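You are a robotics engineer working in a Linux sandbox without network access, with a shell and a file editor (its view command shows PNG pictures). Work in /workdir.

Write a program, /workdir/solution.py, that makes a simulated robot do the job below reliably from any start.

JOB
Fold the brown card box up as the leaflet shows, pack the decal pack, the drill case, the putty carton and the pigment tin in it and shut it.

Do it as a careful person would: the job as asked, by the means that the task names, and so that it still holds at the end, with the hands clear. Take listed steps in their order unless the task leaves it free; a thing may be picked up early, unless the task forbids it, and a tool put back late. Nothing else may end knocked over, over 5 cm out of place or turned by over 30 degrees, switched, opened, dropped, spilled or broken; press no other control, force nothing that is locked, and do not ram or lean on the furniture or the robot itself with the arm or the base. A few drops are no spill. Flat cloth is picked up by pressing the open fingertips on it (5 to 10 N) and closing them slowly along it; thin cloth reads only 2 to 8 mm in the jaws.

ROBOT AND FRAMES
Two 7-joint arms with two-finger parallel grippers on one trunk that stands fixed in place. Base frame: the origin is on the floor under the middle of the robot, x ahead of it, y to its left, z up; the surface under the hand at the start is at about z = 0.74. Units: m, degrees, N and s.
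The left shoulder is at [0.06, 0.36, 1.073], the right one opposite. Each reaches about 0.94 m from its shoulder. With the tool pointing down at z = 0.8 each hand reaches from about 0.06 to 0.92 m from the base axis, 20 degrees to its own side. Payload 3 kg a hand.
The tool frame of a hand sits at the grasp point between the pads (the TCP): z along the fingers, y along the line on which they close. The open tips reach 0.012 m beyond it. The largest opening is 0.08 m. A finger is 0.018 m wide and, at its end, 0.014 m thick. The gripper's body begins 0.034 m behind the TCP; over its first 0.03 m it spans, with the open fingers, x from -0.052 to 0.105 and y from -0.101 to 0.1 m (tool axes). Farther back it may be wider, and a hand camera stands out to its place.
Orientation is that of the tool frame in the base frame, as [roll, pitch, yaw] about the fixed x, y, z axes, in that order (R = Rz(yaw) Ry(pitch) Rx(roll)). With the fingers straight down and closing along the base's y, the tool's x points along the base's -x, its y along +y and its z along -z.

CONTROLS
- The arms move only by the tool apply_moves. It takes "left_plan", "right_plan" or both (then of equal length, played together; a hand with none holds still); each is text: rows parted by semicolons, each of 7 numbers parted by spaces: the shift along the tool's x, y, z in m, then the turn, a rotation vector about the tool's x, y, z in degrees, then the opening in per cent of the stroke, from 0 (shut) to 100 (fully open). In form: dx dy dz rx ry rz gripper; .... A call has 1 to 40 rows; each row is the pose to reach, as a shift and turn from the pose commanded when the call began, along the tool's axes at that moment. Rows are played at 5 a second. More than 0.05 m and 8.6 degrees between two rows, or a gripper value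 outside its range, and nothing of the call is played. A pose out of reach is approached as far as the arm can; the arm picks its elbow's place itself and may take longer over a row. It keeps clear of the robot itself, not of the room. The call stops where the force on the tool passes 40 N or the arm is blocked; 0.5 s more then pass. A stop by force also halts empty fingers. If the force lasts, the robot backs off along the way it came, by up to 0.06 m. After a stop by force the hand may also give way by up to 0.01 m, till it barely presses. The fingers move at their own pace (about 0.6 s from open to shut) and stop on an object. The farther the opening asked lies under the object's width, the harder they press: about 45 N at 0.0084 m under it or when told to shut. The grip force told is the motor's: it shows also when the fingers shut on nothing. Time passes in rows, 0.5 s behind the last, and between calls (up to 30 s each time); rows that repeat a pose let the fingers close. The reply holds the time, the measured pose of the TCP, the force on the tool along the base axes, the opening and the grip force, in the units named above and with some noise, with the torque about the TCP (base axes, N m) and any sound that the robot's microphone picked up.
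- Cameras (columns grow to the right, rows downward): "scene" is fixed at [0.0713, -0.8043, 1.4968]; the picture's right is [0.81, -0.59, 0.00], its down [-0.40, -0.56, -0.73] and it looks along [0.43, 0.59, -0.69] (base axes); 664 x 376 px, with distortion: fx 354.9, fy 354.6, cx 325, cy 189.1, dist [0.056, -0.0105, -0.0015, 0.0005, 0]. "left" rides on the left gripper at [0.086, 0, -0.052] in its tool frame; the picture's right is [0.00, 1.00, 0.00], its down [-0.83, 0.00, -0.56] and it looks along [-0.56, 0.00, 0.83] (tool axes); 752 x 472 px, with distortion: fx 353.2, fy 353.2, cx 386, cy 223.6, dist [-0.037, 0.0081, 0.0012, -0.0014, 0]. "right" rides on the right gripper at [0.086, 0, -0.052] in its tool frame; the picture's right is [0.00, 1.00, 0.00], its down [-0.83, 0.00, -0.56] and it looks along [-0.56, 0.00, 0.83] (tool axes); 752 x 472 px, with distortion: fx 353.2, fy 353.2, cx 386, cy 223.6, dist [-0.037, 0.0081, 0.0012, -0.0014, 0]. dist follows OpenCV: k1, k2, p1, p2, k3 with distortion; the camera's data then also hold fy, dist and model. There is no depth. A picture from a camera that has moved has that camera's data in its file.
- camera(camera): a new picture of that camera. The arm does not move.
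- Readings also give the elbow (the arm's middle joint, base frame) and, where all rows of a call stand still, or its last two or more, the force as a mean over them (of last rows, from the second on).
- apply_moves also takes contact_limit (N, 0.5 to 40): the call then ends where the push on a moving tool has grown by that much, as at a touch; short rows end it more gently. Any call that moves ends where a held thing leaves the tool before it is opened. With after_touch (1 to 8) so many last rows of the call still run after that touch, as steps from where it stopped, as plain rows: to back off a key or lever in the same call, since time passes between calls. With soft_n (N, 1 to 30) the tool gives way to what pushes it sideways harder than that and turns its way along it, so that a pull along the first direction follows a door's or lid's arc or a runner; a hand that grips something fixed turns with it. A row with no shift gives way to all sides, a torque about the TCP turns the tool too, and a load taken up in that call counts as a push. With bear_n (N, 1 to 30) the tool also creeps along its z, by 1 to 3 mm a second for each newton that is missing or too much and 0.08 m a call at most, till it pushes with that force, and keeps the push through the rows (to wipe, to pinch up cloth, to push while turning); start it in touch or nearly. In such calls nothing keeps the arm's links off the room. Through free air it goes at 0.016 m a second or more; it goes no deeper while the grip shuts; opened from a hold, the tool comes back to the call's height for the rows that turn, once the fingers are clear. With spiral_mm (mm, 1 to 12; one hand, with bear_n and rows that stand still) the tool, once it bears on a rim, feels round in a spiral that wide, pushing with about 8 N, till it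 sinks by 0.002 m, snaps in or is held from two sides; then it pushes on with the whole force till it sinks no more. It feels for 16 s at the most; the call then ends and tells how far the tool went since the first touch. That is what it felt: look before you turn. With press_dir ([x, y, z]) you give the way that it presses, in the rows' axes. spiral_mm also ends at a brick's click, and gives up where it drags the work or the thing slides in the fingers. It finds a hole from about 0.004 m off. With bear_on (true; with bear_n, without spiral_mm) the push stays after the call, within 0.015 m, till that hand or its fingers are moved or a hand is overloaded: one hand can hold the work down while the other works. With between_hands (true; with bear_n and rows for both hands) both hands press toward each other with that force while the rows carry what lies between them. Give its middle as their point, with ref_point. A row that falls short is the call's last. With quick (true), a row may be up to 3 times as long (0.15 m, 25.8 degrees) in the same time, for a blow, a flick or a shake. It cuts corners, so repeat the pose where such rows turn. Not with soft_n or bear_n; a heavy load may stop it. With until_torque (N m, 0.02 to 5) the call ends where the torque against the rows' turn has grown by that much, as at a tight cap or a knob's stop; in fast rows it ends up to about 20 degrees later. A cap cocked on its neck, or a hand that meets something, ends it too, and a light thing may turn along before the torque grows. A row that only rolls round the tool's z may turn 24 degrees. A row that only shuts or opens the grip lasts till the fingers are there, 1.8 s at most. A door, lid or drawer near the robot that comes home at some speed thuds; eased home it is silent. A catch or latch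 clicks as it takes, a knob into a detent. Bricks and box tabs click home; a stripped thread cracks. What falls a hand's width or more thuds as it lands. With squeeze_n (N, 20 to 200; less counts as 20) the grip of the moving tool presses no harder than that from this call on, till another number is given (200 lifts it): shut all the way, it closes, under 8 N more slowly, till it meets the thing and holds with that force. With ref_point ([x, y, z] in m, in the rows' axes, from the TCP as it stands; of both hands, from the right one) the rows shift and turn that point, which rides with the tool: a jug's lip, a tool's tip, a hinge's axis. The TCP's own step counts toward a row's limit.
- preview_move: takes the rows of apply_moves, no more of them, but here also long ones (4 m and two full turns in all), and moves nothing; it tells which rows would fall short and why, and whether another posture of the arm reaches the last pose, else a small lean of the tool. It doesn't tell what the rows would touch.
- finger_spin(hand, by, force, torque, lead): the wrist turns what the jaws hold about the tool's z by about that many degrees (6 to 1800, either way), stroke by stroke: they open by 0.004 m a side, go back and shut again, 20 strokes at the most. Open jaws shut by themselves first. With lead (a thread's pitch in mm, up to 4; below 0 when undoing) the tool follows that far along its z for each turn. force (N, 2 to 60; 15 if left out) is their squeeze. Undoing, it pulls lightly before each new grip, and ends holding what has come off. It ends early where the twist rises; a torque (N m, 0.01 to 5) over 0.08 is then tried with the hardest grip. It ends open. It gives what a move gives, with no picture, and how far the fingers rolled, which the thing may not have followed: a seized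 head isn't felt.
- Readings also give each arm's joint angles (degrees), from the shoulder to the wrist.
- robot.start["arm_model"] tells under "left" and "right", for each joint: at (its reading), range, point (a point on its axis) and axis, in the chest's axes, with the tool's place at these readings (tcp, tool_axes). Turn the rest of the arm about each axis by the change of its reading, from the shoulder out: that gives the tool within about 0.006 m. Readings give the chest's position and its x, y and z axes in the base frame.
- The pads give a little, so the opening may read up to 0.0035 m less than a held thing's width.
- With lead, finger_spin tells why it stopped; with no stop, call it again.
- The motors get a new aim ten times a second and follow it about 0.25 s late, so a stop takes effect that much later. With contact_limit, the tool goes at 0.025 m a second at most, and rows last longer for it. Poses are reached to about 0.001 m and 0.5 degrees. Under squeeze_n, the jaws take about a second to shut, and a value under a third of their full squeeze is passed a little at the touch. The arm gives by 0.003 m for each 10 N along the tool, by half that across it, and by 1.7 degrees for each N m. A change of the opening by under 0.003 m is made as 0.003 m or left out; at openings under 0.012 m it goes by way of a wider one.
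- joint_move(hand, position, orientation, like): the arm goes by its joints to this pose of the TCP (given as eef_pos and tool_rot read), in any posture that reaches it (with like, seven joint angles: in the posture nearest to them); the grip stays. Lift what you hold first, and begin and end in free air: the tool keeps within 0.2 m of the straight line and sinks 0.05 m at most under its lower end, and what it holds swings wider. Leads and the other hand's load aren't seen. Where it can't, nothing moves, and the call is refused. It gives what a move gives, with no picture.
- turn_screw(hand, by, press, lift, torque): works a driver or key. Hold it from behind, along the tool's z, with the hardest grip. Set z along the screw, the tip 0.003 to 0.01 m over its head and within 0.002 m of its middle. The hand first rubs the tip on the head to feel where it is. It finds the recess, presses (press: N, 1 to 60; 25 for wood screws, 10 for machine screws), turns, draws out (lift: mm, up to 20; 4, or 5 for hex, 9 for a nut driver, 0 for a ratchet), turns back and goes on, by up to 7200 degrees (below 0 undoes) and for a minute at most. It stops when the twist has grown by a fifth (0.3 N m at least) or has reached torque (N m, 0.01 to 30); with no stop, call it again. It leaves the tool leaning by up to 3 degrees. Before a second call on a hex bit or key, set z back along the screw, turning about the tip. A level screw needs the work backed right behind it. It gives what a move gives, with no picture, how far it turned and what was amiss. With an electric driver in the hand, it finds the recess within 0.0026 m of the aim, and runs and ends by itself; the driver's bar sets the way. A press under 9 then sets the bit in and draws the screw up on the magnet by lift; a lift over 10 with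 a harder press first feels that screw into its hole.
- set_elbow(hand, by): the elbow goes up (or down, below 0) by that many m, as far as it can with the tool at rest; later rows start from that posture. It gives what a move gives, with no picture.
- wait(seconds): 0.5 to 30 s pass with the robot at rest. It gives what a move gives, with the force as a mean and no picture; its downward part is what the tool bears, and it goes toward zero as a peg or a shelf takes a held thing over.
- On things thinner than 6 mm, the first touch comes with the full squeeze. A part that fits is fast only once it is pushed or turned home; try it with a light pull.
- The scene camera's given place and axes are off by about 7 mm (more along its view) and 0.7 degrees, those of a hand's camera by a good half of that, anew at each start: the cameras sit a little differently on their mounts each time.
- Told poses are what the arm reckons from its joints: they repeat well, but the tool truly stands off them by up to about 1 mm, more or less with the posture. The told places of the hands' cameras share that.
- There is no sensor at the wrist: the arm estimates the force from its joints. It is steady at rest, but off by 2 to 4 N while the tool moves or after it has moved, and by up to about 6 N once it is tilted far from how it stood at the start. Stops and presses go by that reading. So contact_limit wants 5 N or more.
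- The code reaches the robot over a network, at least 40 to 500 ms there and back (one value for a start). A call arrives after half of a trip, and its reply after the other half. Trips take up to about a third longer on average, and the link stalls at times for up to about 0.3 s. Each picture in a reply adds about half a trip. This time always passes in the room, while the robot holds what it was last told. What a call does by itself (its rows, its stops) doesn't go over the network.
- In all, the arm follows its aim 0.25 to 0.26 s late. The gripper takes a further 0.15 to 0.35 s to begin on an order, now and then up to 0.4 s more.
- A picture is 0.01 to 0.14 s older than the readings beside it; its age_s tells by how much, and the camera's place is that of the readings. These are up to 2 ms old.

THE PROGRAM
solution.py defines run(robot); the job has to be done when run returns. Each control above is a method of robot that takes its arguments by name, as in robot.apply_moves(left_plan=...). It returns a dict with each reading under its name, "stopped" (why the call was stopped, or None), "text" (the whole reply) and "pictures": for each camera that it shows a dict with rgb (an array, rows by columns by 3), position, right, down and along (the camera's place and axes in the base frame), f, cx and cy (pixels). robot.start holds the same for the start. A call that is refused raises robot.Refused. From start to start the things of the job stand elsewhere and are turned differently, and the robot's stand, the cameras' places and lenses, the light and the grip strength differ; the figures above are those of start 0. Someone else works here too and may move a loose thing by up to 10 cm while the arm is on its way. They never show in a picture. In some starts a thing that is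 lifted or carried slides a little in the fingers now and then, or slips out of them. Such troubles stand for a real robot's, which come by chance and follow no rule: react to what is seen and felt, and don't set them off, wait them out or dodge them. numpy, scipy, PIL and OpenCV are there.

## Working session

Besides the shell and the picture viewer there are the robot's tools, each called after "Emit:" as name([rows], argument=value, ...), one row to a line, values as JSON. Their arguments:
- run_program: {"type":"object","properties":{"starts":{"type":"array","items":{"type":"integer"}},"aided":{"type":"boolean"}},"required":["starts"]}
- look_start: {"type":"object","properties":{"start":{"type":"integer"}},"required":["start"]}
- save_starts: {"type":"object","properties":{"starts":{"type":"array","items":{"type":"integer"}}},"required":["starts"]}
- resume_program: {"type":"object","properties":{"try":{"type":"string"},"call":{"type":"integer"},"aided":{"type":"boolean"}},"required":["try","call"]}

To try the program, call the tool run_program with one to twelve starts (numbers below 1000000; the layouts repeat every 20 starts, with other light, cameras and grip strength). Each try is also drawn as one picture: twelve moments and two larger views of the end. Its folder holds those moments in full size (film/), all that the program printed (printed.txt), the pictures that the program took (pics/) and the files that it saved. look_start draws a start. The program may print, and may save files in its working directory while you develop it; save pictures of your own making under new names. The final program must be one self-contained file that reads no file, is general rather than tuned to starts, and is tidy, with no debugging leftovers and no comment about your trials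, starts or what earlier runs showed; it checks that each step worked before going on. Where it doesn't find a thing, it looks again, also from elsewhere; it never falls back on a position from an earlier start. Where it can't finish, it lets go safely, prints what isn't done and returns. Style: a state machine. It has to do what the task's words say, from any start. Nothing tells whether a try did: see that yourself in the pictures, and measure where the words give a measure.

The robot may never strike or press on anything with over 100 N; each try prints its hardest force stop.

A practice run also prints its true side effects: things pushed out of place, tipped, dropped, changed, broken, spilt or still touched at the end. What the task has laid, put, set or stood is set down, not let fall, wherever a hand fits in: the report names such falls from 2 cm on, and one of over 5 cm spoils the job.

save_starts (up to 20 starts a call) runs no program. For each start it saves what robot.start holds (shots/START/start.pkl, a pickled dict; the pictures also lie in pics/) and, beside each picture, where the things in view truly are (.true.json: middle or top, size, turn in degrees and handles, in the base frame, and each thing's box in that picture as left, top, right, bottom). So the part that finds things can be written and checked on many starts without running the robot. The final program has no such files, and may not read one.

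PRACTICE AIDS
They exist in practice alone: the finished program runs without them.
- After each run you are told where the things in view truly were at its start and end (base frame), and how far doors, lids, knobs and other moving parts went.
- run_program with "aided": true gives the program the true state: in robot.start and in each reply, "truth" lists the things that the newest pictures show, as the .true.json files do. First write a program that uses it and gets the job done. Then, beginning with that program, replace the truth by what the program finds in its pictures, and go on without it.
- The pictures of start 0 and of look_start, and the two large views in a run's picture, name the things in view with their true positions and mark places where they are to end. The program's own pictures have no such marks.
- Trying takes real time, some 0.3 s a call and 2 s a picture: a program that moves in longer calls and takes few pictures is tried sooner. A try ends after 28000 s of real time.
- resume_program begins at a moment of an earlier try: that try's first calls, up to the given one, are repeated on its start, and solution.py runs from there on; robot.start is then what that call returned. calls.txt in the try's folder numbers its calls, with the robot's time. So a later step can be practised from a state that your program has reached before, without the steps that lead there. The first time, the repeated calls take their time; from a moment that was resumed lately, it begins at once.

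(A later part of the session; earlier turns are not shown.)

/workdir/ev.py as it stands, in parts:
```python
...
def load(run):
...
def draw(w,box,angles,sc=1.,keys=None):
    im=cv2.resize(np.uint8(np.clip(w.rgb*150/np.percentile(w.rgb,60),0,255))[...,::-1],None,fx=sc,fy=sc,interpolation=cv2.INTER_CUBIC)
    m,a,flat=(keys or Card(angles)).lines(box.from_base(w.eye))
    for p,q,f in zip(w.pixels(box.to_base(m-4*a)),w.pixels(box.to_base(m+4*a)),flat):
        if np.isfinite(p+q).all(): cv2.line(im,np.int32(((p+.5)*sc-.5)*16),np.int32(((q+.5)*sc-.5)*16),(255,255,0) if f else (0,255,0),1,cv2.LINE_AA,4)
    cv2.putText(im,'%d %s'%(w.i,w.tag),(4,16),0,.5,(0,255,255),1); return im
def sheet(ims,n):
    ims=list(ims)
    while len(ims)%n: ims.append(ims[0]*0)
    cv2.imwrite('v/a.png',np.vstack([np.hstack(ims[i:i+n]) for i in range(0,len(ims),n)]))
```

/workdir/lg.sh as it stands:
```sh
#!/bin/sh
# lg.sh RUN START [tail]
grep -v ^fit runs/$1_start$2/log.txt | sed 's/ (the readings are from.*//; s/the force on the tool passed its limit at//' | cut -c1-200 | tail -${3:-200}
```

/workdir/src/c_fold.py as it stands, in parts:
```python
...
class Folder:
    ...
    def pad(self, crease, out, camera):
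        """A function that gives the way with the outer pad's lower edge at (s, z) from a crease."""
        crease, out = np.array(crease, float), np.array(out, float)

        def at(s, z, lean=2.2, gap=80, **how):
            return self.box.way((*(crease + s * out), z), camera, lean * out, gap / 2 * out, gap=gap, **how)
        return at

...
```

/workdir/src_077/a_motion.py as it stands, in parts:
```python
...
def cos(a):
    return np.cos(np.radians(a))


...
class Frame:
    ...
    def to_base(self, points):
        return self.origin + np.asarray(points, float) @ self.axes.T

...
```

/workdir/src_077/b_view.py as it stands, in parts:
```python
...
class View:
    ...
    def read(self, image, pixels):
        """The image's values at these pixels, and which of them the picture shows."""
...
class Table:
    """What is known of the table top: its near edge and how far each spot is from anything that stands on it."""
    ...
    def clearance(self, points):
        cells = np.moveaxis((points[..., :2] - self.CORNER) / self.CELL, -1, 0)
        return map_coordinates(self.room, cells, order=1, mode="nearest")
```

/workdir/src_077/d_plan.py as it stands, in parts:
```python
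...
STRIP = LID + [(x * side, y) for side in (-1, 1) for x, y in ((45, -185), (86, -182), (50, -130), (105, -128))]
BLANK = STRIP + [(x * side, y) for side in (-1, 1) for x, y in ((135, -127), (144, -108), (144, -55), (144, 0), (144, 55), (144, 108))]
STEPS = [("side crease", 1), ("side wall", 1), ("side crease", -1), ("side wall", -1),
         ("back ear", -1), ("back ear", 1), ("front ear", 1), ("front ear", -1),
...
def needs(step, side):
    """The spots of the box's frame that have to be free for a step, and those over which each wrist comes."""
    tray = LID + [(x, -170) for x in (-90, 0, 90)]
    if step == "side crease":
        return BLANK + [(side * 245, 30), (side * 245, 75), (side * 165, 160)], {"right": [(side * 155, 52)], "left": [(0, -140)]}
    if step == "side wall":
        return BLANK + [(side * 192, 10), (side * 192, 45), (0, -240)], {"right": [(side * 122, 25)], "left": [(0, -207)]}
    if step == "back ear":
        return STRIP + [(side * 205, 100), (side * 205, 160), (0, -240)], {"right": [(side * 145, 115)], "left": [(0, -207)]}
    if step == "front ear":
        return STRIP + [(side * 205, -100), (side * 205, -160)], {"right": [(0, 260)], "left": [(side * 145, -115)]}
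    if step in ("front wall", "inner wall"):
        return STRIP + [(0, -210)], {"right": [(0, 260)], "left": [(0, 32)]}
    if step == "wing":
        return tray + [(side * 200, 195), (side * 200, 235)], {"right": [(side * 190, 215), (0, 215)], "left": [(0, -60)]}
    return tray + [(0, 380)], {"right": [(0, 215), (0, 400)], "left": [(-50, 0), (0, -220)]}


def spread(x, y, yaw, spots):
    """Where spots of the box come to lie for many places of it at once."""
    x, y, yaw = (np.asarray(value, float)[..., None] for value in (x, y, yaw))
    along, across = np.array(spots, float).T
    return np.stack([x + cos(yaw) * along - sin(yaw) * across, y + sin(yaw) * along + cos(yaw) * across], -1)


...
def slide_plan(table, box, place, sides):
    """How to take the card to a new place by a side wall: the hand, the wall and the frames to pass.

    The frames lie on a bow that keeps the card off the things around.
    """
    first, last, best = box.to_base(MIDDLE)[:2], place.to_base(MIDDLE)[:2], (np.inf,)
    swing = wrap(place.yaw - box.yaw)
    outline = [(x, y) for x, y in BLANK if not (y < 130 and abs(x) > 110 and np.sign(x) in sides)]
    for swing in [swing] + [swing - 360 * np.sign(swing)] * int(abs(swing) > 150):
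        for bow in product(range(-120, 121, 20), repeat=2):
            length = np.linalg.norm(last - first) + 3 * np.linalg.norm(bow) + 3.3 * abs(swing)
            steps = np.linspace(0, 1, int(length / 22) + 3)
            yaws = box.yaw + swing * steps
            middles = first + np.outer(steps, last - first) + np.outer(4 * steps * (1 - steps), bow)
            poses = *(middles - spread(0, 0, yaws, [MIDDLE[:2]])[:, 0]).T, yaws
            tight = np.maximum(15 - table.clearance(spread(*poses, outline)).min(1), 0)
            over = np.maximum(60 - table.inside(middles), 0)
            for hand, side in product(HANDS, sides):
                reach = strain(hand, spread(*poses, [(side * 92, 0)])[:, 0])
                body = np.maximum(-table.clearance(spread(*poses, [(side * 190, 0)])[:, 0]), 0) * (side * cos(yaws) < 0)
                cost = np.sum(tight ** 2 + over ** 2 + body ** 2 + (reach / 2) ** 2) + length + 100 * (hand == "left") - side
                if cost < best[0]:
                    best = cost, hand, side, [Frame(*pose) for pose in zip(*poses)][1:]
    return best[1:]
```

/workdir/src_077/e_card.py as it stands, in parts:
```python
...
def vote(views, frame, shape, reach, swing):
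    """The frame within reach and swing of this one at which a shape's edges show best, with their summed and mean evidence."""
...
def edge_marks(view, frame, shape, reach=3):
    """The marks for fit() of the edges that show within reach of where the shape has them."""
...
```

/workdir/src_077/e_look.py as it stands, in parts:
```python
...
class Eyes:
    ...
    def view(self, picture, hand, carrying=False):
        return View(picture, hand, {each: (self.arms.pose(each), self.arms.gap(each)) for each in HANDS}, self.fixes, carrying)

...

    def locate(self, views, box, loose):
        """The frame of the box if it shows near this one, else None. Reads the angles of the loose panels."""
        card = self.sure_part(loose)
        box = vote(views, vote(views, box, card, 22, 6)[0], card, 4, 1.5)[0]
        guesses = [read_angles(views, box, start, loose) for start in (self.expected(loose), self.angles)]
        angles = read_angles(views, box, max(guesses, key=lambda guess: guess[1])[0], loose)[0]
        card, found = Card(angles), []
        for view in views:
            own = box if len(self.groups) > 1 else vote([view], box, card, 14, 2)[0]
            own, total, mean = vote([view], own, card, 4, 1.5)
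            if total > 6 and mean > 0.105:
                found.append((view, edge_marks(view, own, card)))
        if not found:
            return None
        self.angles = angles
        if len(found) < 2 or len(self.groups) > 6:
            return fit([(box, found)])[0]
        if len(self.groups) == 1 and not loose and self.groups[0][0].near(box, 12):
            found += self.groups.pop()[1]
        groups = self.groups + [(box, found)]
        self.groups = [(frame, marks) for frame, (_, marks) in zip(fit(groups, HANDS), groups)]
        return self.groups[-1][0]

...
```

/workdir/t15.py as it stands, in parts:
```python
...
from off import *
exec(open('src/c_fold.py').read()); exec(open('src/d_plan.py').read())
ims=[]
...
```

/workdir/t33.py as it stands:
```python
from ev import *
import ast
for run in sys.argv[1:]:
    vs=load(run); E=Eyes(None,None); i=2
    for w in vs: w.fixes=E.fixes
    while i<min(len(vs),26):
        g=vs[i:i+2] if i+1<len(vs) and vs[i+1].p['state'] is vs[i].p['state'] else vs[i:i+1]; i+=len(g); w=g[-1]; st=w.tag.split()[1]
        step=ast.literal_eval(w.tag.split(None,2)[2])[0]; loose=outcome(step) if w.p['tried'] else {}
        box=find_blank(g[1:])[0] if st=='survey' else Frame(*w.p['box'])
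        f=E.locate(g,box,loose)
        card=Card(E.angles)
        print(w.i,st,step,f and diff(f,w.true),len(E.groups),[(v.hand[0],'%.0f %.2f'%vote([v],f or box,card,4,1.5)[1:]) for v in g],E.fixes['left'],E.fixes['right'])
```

```bash
cd /workdir && python3 - <<'E'
p='src/e_look.py'; s=open(p).read()
old=s[s.index("        for view in views:\n            own = box if"):s.index("        if not found:")]
new='''        for view in views:
            own, total, mean = vote([view], box, card, 4, 1.5) if len(self.groups) > 1 else self.size_up(view, box, card)
            if total > 6 and mean > 0.105:
                found.append((view, edge_marks(view, own, card)))
'''
s=s.replace(old,new)
s=s.replace('''    def locate(self, views, box, loose):
''','''    def size_up(self, view, box, card):
        """vote() for a camera whose mount isn't known yet. Moves the camera along its view till the card has the right size."""
        def trial(depth):
            fix[2] = depth
            return vote([view], vote([view], box, card, 14, 2)[0], card, 4, 1.5)

        fix = self.fixes[view.hand]
        before, trials = fix[2], {depth: trial(depth) for depth in (fix[2], *range(-18, 19, 4))}
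        best = max(trials, key=lambda depth: trials[depth][1] - 0.1 * abs(depth))
        fix[2] = best if trials[best][2] > 0.105 else before
        return trials[best]

    def locate(self, views, box, loose):
''')
open(p,'w').write(s)
E
time python3 t33.py 077_start46 077_start64 | cut -c1-170
```

```text
3 survey ('side crease', 1) [-1.3  3.8  0.3] 1 [('l', '30 0.17'), ('r', '35 0.17')] [ 0.1 -1.1 10.6  0.3  0.   0.1] [-0.1  1.1  0.8 -0.2  0.2 -0. ]
5 find_box ('side crease', 1) [ 0.4 -0.2 -0.1] 1 [('l', '34 0.18'), ('r', '23 0.16')] [ 3.8 -3.3  9.4  0.2  0.1  0.2] [ 0.8 -1.9  0.7 -0.3  0.5  0.1]
6 hold ('side crease', 1) [ 0.4 -0.3 -0.2] 1 [('r', '20 0.18')] [ 3.8 -3.3  9.4  0.2  0.1  0.2] [ 0.8 -1.9  0.7 -0.3  0.5  0.1]
8 find_box ('side crease', 1) [ 0.1 -0.4 -0.2] 2 [('l', '32 0.18'), ('r', '24 0.17')] [ 4.  -3.6  9.3  0.2  0.1  0.2] [ 0.7 -2.1  0.6 -0.3  0.5  0.1]
9 hold ('side wall', 1) [ 0.2 -0.3  0. ] 2 [('r', '22 0.18')] [ 4.  -3.6  9.3  0.2  0.1  0.2] [ 0.7 -2.1  0.6 -0.3  0.5  0.1]
11 find_box ('side wall', 1) [ 0.3 -0.1 -0.1] 3 [('l', '30 0.16'), ('r', '23 0.16')] [ 4.  -3.6  9.4  0.2  0.1  0.2] [ 0.3 -2.3  0.7 -0.3  0.6  0.1]
13 find_box ('side crease', -1) [ 0.7  0.1 -0. ] 4 [('l', '34 0.18'), ('r', '25 0.19')] [ 4.1 -3.7  9.4  0.2  0.1  0.2] [ 0.9 -2.3  0.7 -0.3  0.5  0.1]
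14 hold ('side crease', -1) [ 0.2 -0.2 -0.2] 4 [('r', '16 0.18')] [ 4.1 -3.7  9.4  0.2  0.1  0.2] [ 0.9 -2.3  0.7 -0.3  0.5  0.1]
16 find_box ('side crease', -1) [ 0.6 -0.3 -0.1] 5 [('l', '32 0.17'), ('r', '24 0.17')] [ 3.9 -3.7  9.4  0.2  0.1  0.2] [ 1.  -2.4  0.7 -0.3  0.5  0.1]
17 hold ('side wall', -1) [ 0.4 -0.3 -0. ] 5 [('r', '20 0.17')] [ 3.9 -3.7  9.4  0.2  0.1  0.2] [ 1.  -2.4  0.7 -0.3  0.5  0.1]
19 find_box ('side wall', -1) [ 0.6 -0.4  0.1] 6 [('l', '34 0.18'), ('r', '26 0.19')] [ 3.8 -3.7  9.4  0.2  0.1  0.2] [ 1.2 -2.4  0.8 -0.3  0.5  0.1]
20 hold ('back ear', -1) [ 0.6 -0.7  0.1] 6 [('r', '22 0.19')] [ 3.8 -3.7  9.4  0.2  0.1  0.2] [ 1.2 -2.4  0.8 -0.3  0.5  0.1]
21 fold ('back ear', -1) [0.4 0.1 0. ] 6 [('r', '20 0.18')] [ 3.8 -3.7  9.4  0.2  0.1  0.2] [ 1.2 -2.4  0.8 -0.3  0.5  0.1]
22 fold ('back ear', 1) [ 0.3 -0.7 -0.1] 6 [('r', '22 0.19')] [ 3.8 -3.7  9.4  0.2  0.1  0.2] [ 1.2 -2.4  0.8 -0.3  0.5  0.1]
24 hold ('front ear', 1) [ 0.2 -0.1 -0.1] 7 [('l', '28 0.18'), ('r', '31 0.18')] [ 3.8 -3.7  9.4  0.2  0.1  0.2] [ 1.3 -2.5  0.7 -0.3  0.5  0.1]
25 hold ('front ear', 1) [ 0.3 -0.  -0.1] 7 [('l', '23 0.18')] [ 3.8 -3.7  9.4  0.2  0.1  0.2] [ 1.3 -2.5  0.7 -0.3  0.5  0.1]
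3 survey ('side crease', 1) [-0.5  2.1  0.3] 1 [('l', '38 0.20'), ('r', '28 0.14')] [ 1.8 -0.   1.6  0.2  0.   0.1] [-1.8  0.   9.3 -0.2  0.1 -0.1]
5 find_box ('side crease', 1) [-0.1  0.2  0.1] 1 [('l', '29 0.19'), ('r', '27 0.16')] [ 3.4 -0.6 -1.2  0.1  0.2 -0. ] [-3.3  0.8  8.4 -0.1  0.4 -0.1]
6 hold ('side crease', 1) [-0.1  0.   0.1] 1 [('l', '25 0.19')] [ 3.4 -0.6 -2.   0.1  0.2 -0. ] [-3.3  0.8  8.4 -0.1  0.4 -0.1]
8 find_box ('side crease', 1) [-0.7 -0.2  0.2] 2 [('l', '31 0.20'), ('r', '25 0.16')] [ 3.6 -0.1 -1.5  0.2  0.2 -0.1] [-4.   0.4  8.1 -0.2  0.5 -0.2]
9 hold ('side wall', 1) [-0.5  0.2  0.3] 2 [('l', '26 0.20')] [ 3.6 -0.1 -1.5  0.2  0.2 -0.1] [-4.   0.4  8.1 -0.2  0.5 -0.2]
11 find_box ('side wall', 1) [-0.5 -0.5  0.3] 3 [('l', '31 0.19'), ('r', '25 0.15')] [ 3.9 -0.2 -1.5  0.2  0.2 -0.1] [-4.   0.2  8.  -0.3  0.5 -0.2]
12 hold ('side crease', -1) [-1.1 -0.   0.2] 3 [('r', '15 0.17')] [ 3.9 -0.2 -1.5  0.2  0.2 -0.1] [-4.   0.2  8.  -0.3  0.5 -0.2]
14 find_box ('side crease', -1) [-0.1  0.2  0.2] 4 [('l', '36 0.19'), ('r', '21 0.16')] [ 3.7 -0.5 -1.5  0.1  0.2 -0.1] [-3.7  0.2  8.2 -0.2  0.5 -0.2]
16 find_box ('side wall', -1) [-0.3  0.4  0.2] 5 [('l', '33 0.17'), ('r', '19 0.13')] [ 3.7 -0.8 -1.4  0.1  0.2 -0. ] [-3.3  0.3  8.4 -0.2  0.4 -0.2]
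17 hold ('side wall', -1) [-0.4  0.3  0.2] 5 [('r', '18 0.16')] [ 3.7 -0.8 -1.4  0.1  0.2 -0. ] [-3.3  0.3  8.4 -0.2  0.4 -0.2]
19 find_box ('side wall', -1) [ 0.  -0.1  0.1] 6 [('l', '34 0.17'), ('r', '19 0.14')] [ 3.9 -0.9 -1.3  0.1  0.2 -0. ] [-2.9  0.2  8.5 -0.2  0.4 -0.1]
20 hold ('back ear', -1) [-0.1  0.4  0.1] 6 [('r', '19 0.16')] [ 3.9 -0.9 -1.3  0.1  0.2 -0. ] [-2.9  0.2  8.5 -0.2  0.4 -0.1]
21 fold ('back ear', -1) [-0.5  1.2 -0. ] 6 [('r', '18 0.16')] [ 3.9 -0.9 -1.3  0.1  0.2 -0. ] [-2.9  0.2  8.5 -0.2  0.4 -0.1]
23 find_box ('back ear', 1) [-0.5  0.4  0.2] 7 [('l', '31 0.17'), ('r', '19 0.14')] [ 3.9 -0.9 -1.3  0.1  0.2 -0. ] [-3.2  0.2  8.6 -0.2  0.4 -0.1]
24 hold ('back ear', 1) [ 0.1 -0.   0.4] 7 [('r', '18 0.16')] [ 3.9 -0.9 -1.3  0.1  0.2 -0. ] [-3.2  0.2  8.6 -0.2  0.4 -0.1]
25 fold ('back ear', 1) [-0.3 -0.6 -0. ] 7 [('r', '18 0.16')] [ 3.9 -0.9 -1.3  0.1  0.2 -0. ] [-3.2  0.2  8.6 -0.2  0.4 -0.1]
real	1m19.145s
user	1m35.409s
sys	0m3.608s
```

```bash
cd /workdir && grep -B6 -A2 'LEAFLET' runs/077_start40/log.txt | cut -c1-190 | head -40; echo; grep -B3 -A3 'stopped in' runs/077_start64/log.txt | sed 's/ (the readings are from.*//; s/the force on the tool passed its limit at//' | cut -c1-170 | head -40; grep -c LEAFLET runs/07*/log.txt | grep -v ':0'; sed -n 136,173p src/b_view.py
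```

```text
#73 144s hold seen l[-1 -142 5] g80 F[-2 6 25] r[-40 70 190] g80 F[0 0 -3]
== fold [('back ear', -1)] [ 378 -273  179]
#75 156s pinched r[-87 41 21] g13 F[-1 -1 -3] S-=91 eb-=164
untwist right [ 38 -23 -35 159 -31  44 -61] [  8 -20  -4 161 -14  40 -73]
#79 161s fold seen r[-40 71 191] g80 F[-1 0 -2] S-=88 eb-=95
#82 173s handle l[-100 -373 231] g80 F[2 1 0] r[-93 0 28] g3 F[-2 -1 -1] S-=90 | box [-0.9 -4.5 0. ] 
#83 176s slid r[-93 0 28] g3 F[3 1 4] !!LEAFLET [21. 12.]
#87 180s find_box seen l[3 -184 171] g80 F[1 1 1] r[40 75 190] g80 F[-3 -2 -2] S-=88 | box [-0.5 -0.4 0.4] 
#92 187s hold seen l[0 -142 5] g80 F[-2 5 26] r[40 70 190] g80 F[-1 1 -3] | box [-1.2 -1.6 0.5] 

#106 221s pinched l[87 -40 20] g15 F[-2 0 -1] ef+=164
#109 224s fold seen l[40 -70 190] g80 F[-2 -1 -2] ef+=95
== fold [('front ear', -1)] [ 489 -176  188]
   >> 110 ['stopped in row 12 (left hand):  40 N
!! a move ended early (stopped in row 12 (left hand):  40 N
#110 229s trouble l[-136 -107 24] g0 F[0 -2 0] r[1 195 6] g80 F[3 0 6]
== back_off [('front ear', -1)] [ 489 -176  188]
#117 242s find_box seen l[-40 -70 190] g79 F[-1 -1 -1] r[0 191 171] g80 F[0 2 -1]
!! not made ('front ear', -1) 0 {'ef-': -12, 'S-': 86}
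#121 253s hold seen r[0 196 5] g80 F[1 -4 20]
== fold [('front ear', -1)] [ 489 -176  188]
   >> 122 ['stopped in row 12 (left hand):  40 N
!! a move ended early (stopped in row 12 (left hand):  40 N
#122 256s trouble l[-135 -107 20] g10 F[-1 -2 0] r[0 196 6] g80 F[3 0 4]
== back_off [('front ear', -1)] [ 489 -176  188]
#129 268s find_box seen l[-39 -70 190] g80 F[0 -2 -2] r[0 190 170] g80 F[0 0 1]
runs/077_start40/log.txt:1
    """What is known of the table top: its near edge and how far each spot is from anything that stands on it."""

    CORNER, CELL = np.array([120.0, -900.0]), 5.0

    def __init__(self, views, box):
        grid = grid_of(np.arange(self.CORNER[0], 1100, self.CELL), np.arange(self.CORNER[1], 600, self.CELL))
        card = box.to_base([(x, y, 3) for x in range(-80, 81, 20) for y in range(-160, 241, 20)])[None]
        bare, known = np.zeros(grid.shape[:2], bool), np.zeros(grid.shape[:2], bool)
        for view in views:
            colours = np.dstack([view.warmth, view.shade])
            samples, shown = view.read(colours, view.pixels(card))
            if shown.sum() > 20:
                plan, seen = view.plan(colours, grid, 0)
                warmer, lighter = np.moveaxis(plan - np.median(samples[shown], 0), -1, 0)
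                wood = seen & (warmer > -0.12 - np.clip(0.13 * lighter, -0.06, 0.05))
                bare |= cv2.morphologyEx(np.uint8(wood), cv2.MORPH_OPEN, np.ones((5, 5))) > 0
                known |= seen
        columns = np.flatnonzero(np.abs(grid[0, :, 1] - box.y) < 450)
        rise = gaussian_filter1d(np.where(known, bare - 0.5, 0)[:, columns], 2, axis=0, order=1)
        _, self.slope, self.edge = max(
            (map_coordinates(rise, [(edge + slope * grid[0, columns, 1] - self.CORNER[0]) / self.CELL,
                                    range(len(columns))], order=1).sum(), slope, edge)
            for slope in np.arange(-0.1, 0.101, 0.01) for edge in np.arange(150, box.x, 2.5))
        taken = known & ~bare & (self.inside(grid) > 25)
        taken = cv2.morphologyEx(np.uint8(taken), cv2.MORPH_OPEN, np.ones((3, 3)))
        for outline in cv2.findContours(taken, cv2.RETR_EXTERNAL, cv2.CHAIN_APPROX_SIMPLE)[0]:
            hull = cv2.convexHull(outline)
            cv2.fillPoly(taken, [hull if cv2.contourArea(hull) < 1.4 * cv2.contourArea(outline) else outline], 1)
        taken = cv2.morphologyEx(taken, cv2.MORPH_CLOSE, cv2.getStructuringElement(cv2.MORPH_ELLIPSE, (21, 21)))
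        self.room = self.CELL * (distance_transform_edt(1 - taken) - distance_transform_edt(taken))

    def inside(self, points):
        """How far points lie behind the near edge."""
        return points[..., 0] - self.edge - self.slope * points[..., 1]

    def clearance(self, points):
        cells = np.moveaxis((points[..., :2] - self.CORNER) / self.CELL, -1, 0)
        return map_coordinates(self.room, cells, order=1, mode="nearest")
```

```bash
cd /workdir && ./lg.sh 077 40 300 | sed -n 1,48p | cut -c1-150 | grep -n 'handle\|slid\|==' ; cat > t34.py <<'E'
from ev import *
run=sys.argv[1]; vs=load(run)
w=vs[3]; box=w.true; T=Table(vs[:4],box)
im=np.uint8(np.clip(T.room*2+100,0,255)); im=cv2.cvtColor(im,cv2.COLOR_GRAY2BGR); im[T.room<0]=(0,0,160)
im=cv2.resize(im,None,fx=3,fy=3,interpolation=0)
def px(p): return np.int32(np.round(((np.array(p)[...,:2]-T.CORNER)/5*3+1)[...,::-1]))
for v in vs:
    if v.true and v.hand=='right' and v.tag.split()[1]=='find_box':
        cv2.polylines(im,[px(v.true.to_base(np.c_[cv2.convexHull(np.float32(STRIP))[:,0],np.zeros(len(cv2.convexHull(np.float32(STRIP))))]))],True,(0,255,0),1)
t=w.T['box leaflet']; print(t)
cv2.circle(im,px(1000*np.array(t['centre'])),4,(255,0,0),-1)
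a=cv2.resize(np.uint8(vs[3].rgb[...,::-1]),None,fx=.9,fy=.9); im=im[::-1,::-1]
H=max(a.shape[0],im.shape[0]); pad=lambda x: np.pad(x,((0,H-x.shape[0]),(0,0),(0,0)))
cv2.imwrite('v/a.png',np.hstack([pad(im),pad(a)]))
E
python3 t34.py 077_start40
```

```text
5:== fold [('side crease', 1)] [ 415 -226  165]
12:== fold [('side wall', 1)] [ 414 -227  164]
19:#35 77s handle l[92 -1 27] g3 F[3 1 3] r[-155 311 230] g80 F[-1 -1 -1] S+=90
20:#36 80s slid l[92 0 29] g3 F[1 1 0]
23:== fold [('side crease', -1)] [ 383 -281  180]
30:== fold [('side wall', -1)] [ 380 -277  179]
38:== fold [('back ear', -1)] [ 378 -273  179]
42:#82 173s handle l[-100 -373 231] g80 F[2 1 0] r[-93 0 28] g3 F[-2 -1 -1] S-=90 | box [-0.9 -4.5 0. ] 
43:#83 176s slid r[-93 0 28] g3 F[3 1 4] !!LEAFLET [21. 12.]
46:== fold [('back ear', 1)] [ 510 -186  179]Traceback (most recent call last):
  File "/workdir/t34.py", line 8, in <module>
    if v.true and v.hand=='right' and v.tag.split()[1]=='find_box':
                                      ~~~~~~~~~~~~~^^^
IndexError: list index out of range
```

View /workdir/v/a.png

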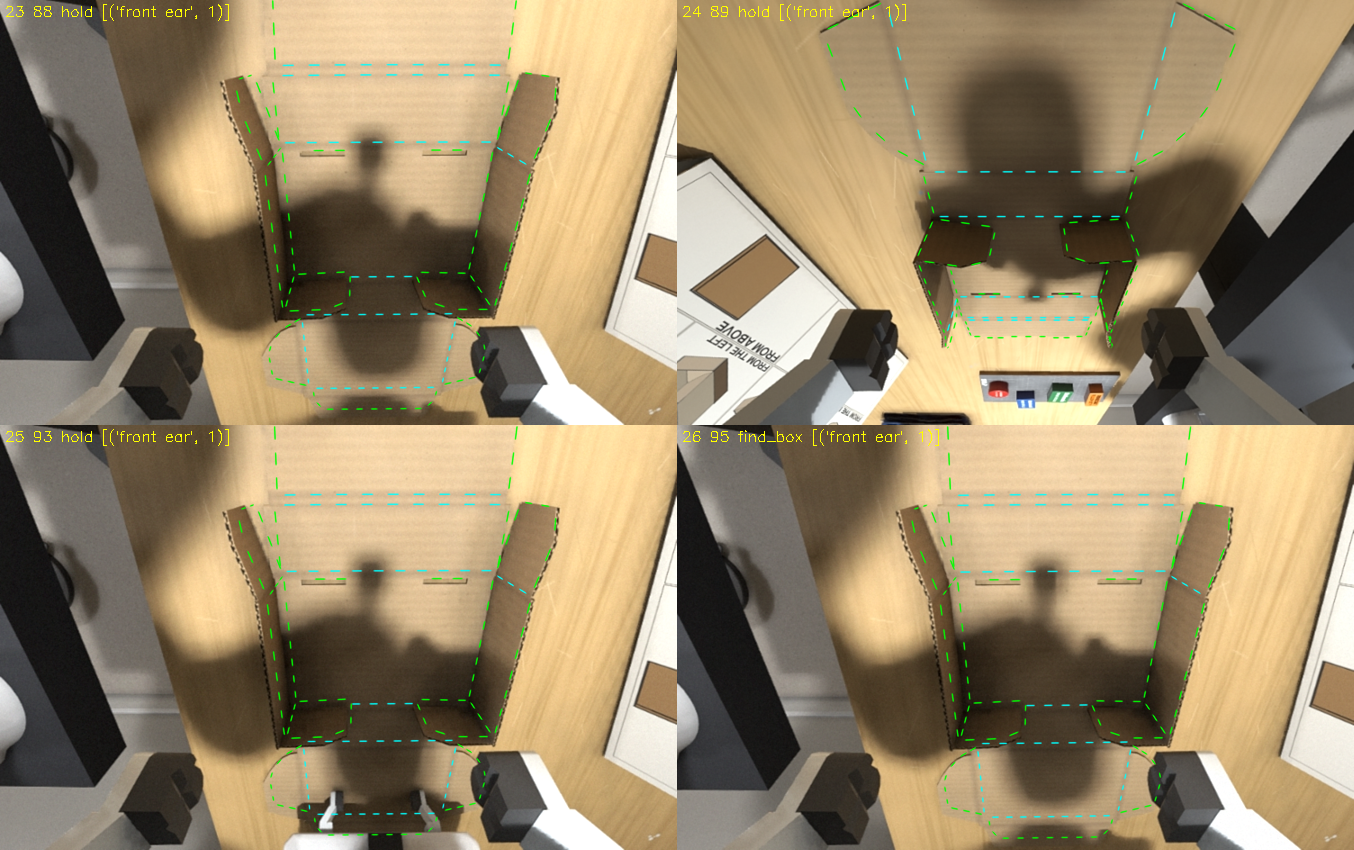

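```bash
cd /workdir && sed -i "s/v.tag.split()\[1\]=='find_box'/'find_box' in v.tag and v.i<40/" t34.py && python3 t34.py 077_start40
```

```text
{'name': 'box leaflet', 'centre': [0.741, -0.312, 0.873], 'size': [0.42, 0.193, 0.265], 'yaw': -81.0, 'tilt': 0, 'foot_top_z': [0.74, 1.005]}
```

View /workdir/v/a.png

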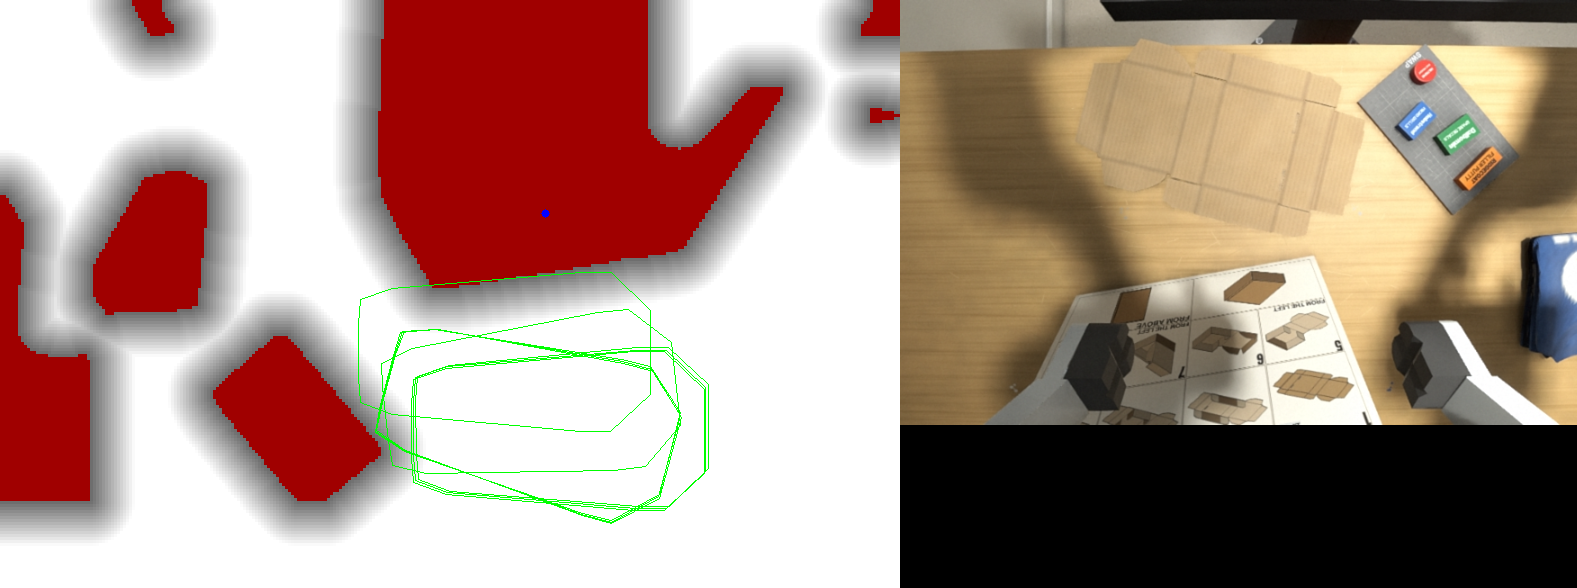

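```bash
cd /workdir && python3 - <<'E'
p='src/d_plan.py'; s=open(p).read()
s=s.replace("body = np.maximum(-table.clearance(spread(*poses, [(side * 190, 0)])[:, 0]), 0) * (side * cos(yaws) < 0)","body = 2 * np.maximum(-table.clearance(spread(*poses, [(side * 165, 0)])[:, 0]), 0) * (side * cos(yaws) > 0)")
open(p,'w').write(s)
E
grep -n 'body' src_0*/d_plan.py | cut -c1-170; grep -A14 '#129 268s' runs/077_start64/log.txt | cut -c1-150; cat > t35.py <<'E'
from ev import *
vs=load('077_start64')
for w in vs:
    if w.tag.split()[0] in ('109','116','117'): print(w.i,w.tag,w.p['state']['left_joint angles'],w.p['state']['left_elbow'])
T=vs[3].T
for n,t in T.items():
    if 'now' not in t: print(n,t['centre'],t.get('size'),t.get('yaw'))
sheet([draw(w,w.true,w.angles,.9) for w in vs if w.tag.split()[0] in ('109','116','117')]+[draw(vs[2],vs[3].true,vs[3].angles,.9)],2)
E
python3 t35.py
```

```text
src_073/d_plan.py:95:                body = np.maximum(-table.clearance(spread(*poses, [(side * 190, 0)])[:, 0]), 0) * (side * cos(yaws) < 0)
src_073/d_plan.py:96:                cost = np.sum(tight ** 2 + over ** 2 + body ** 2 + (reach / 2) ** 2) + length + 100 * (hand == "left") - side
src_077/d_plan.py:95:                body = np.maximum(-table.clearance(spread(*poses, [(side * 190, 0)])[:, 0]), 0) * (side * cos(yaws) < 0)
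src_077/d_plan.py:96:                cost = np.sum(tight ** 2 + over ** 2 + body ** 2 + (reach / 2) ** 2) + length + 100 * (hand == "left") - side
#129 268s find_box seen l[-39 -70 190] g80 F[0 -2 -2] r[0 190 170] g80 F[0 0 1]
!! not made ('front ear', -1) 0 {'ef-': -12, 'S-': 87}
#134 279s hold seen r[0 197 5] g80 F[-1 -1 22]
== fold [('front ear', -1)] [ 490 -176  188]
#136 291s pinched l[-87 -40 20] g15 F[1 -2 -1] ef-=162 | box [-0.6 1.9 0.5] 
#139 295s fold seen l[-43 -69 190] g80 F[-2 0 -1] ef-=94 | box [-2.6 0.8 0.2] 
  misread ef- 89/94
== fold [('front wall', 0)] [ 488 -176  189]
#141 302s lag 0.1 table 0.8 l[0 -151 3] g80 F[1 -3 7]
#143 306s lifted l[-1 -122 45] g80 F[-2 -9 3] r[1 199 5] g80 F[0 3 21] F=2 T=26 I=18 | box [-3.3 3. 0. ] 
#145 310s pushed l[-1 -99 52] g80 F[2 -9 11] F=-0 T=39 I=34 | box [-4. 5.1 -0.2] 
#146 313s gripped l[0 -133 38] g3 F[-2 3 0] F=3 T=45 I=25 | box [-3.7 4. -0.1] 
#148 317s swung l[0 -61 88] g3 F[-2 -5 0] F=85 T=19 I=7
#150 323s rolled l[0 -10 51] g50 F[-2 0 7] S+=90 S-=90 ef+=91 ef-=90 T=86 I=29
#153 328s fold seen l[1 -73 189] g79 F[0 -2 0] F=46 T=47 I=14 | box [-3.1 1.2 -0. ] 
29 109 fold [('front ear', 1)] [41.9, 22.5, 11.5, 106.6, -9.5, 58.7, -22.6] [0.195, 0.217, 1.3341]
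30 116 find_box [('front ear', -1)] [36.6, 29.6, 11.5, 95.5, -11.6, 62.6, -27.6] [0.232, 0.2119, 1.3079]
31 117 find_box [('front ear', -1)] [36.6, 29.6, 11.5, 95.5, -11.6, 62.6, -27.6] [0.232, 0.2119, 1.3079]
brown card box [0.448, -0.187, 0.741] [0.183, 0.143, 0.003] 165.0
decal pack [0.62, 0.138, 0.756] [0.066, 0.04, 0.016] -90.0Traceback (most recent call last):
  File "/workdir/t35.py", line 7, in <module>
    if 'now' not in t: print(n,t['centre'],t.get('size'),t.get('yaw'))
                               ~^^^^^^^^^^
KeyError: 'centre'
```

View /workdir/v/a.png

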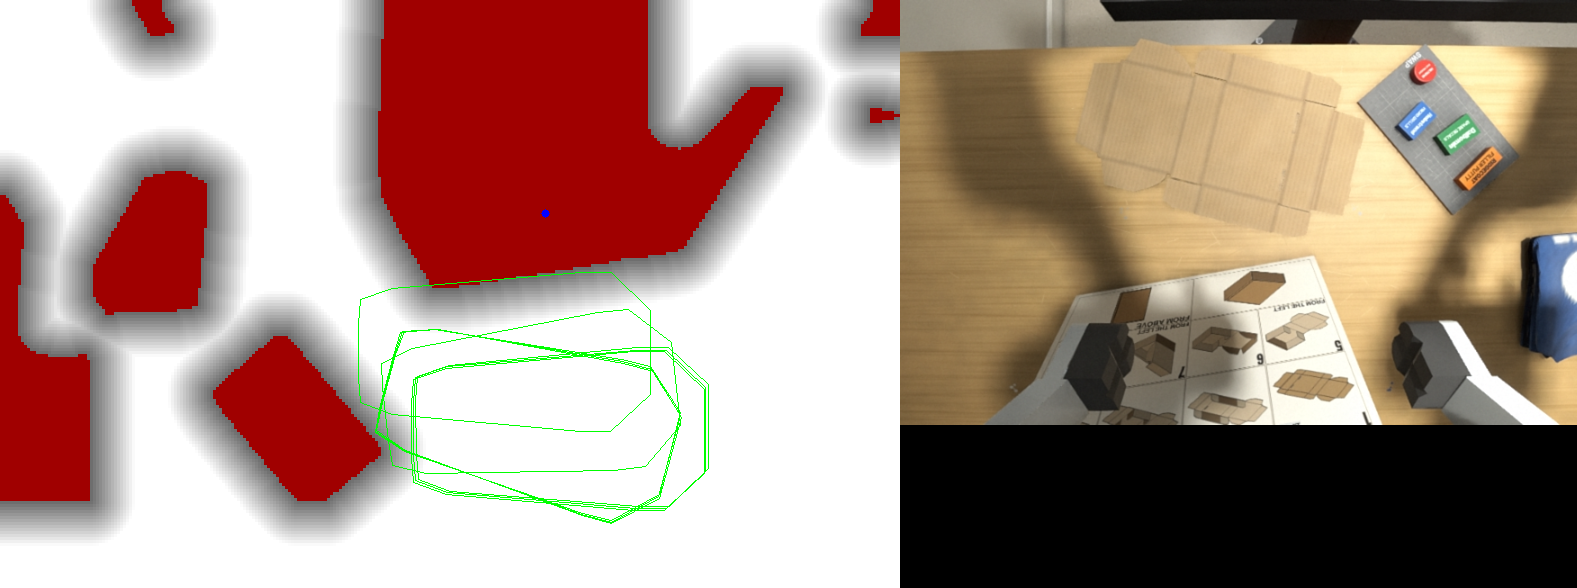

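```bash
cd /workdir && sed -i "s/t\['centre'\],t.get('size')/t.get('centre'),t.get('size')/" t35.py && python3 t35.py | tail -12; sed -n '108,112p;120,123p;134,137p' runs/077_start64/calls.txt
```

```text
29 109 fold [('front ear', 1)] [41.9, 22.5, 11.5, 106.6, -9.5, 58.7, -22.6] [0.195, 0.217, 1.3341]
30 116 find_box [('front ear', -1)] [36.6, 29.6, 11.5, 95.5, -11.6, 62.6, -27.6] [0.232, 0.2119, 1.3079]
31 117 find_box [('front ear', -1)] [36.6, 29.6, 11.5, 95.5, -11.6, 62.6, -27.6] [0.232, 0.2119, 1.3079]
brown card box [0.448, -0.187, 0.741] [0.183, 0.143, 0.003] 165.0
decal pack [0.62, 0.138, 0.756] [0.066, 0.04, 0.016] -90.0
inside None [0.156, 0.106] 165.0
drill case [0.559, 0.093, 0.756] [0.058, 0.036, 0.017] -81.0
putty carton [0.689, 0.133, 0.757] [0.082, 0.026, 0.018] -83.0
pigment tin [0.5, 0.154, 0.757] [0.039, 0.039, 0.018] -86.0
supplies board [0.597, 0.126, 0.744] [0.16, 0.26, 0.008] -86.0
box leaflet [0.779, -0.271, 0.873] [0.42, 0.193, 0.265] -77.0
108 224.0 s apply_moves
109 224.1 s camera
110 229.4 s apply_moves
111 231.8 s apply_moves
112 234.3 s apply_moves
120 252.8 s apply_moves
121 252.9 s camera
122 255.8 s apply_moves
123 258.6 s apply_moves
134 278.9 s camera
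135 287.7 s apply_moves
136 291.3 s wait
137 293.2 s apply_moves
```

View /workdir/v/a.png

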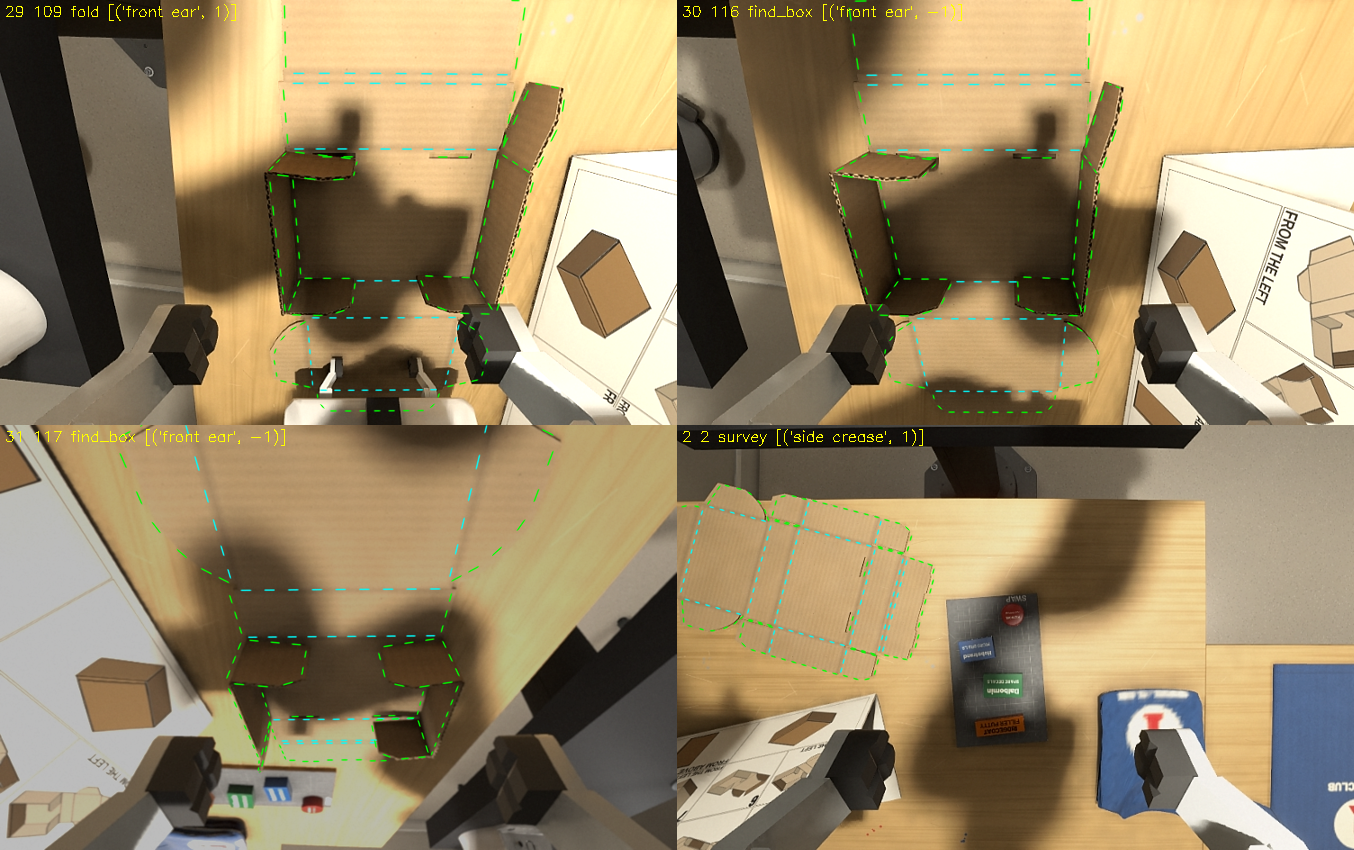

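```bash
cd /workdir && python3 - <<'E'
p='src/d_plan.py'; s=open(p).read()
s=s.replace('''        return STRIP + [(side * 205, 100), (side * 205, 160), (0, -240)], {"right": [(side * 145, 115)], "left": [(0, -207)]}''','''        return STRIP + [(side * x, y) for x, y in EAR_ROOM] + [(0, -240)], {"right": [(side * 145, 115)], "left": [(0, -207)]}''')
s=s.replace('''        return STRIP + [(side * 205, -100), (side * 205, -160)], {"right"''','''        return STRIP + [(side * x, -y) for x, y in EAR_ROOM], {"right"''')
s=s.replace('''STEPS = [("side crease", 1)''','''EAR_ROOM = [(165, 25), (205, 100), (205, 160)]
STEPS = [("side crease", 1)''')
open(p,'w').write(s)
E
./mk.sh e27.py; python3 lint.py solution.py | grep -v 'unused local\|in top'
```

```text
unused globals ['_', 'outline_of', 'run']
unread attrs []
longest line 221 lines 1791
```

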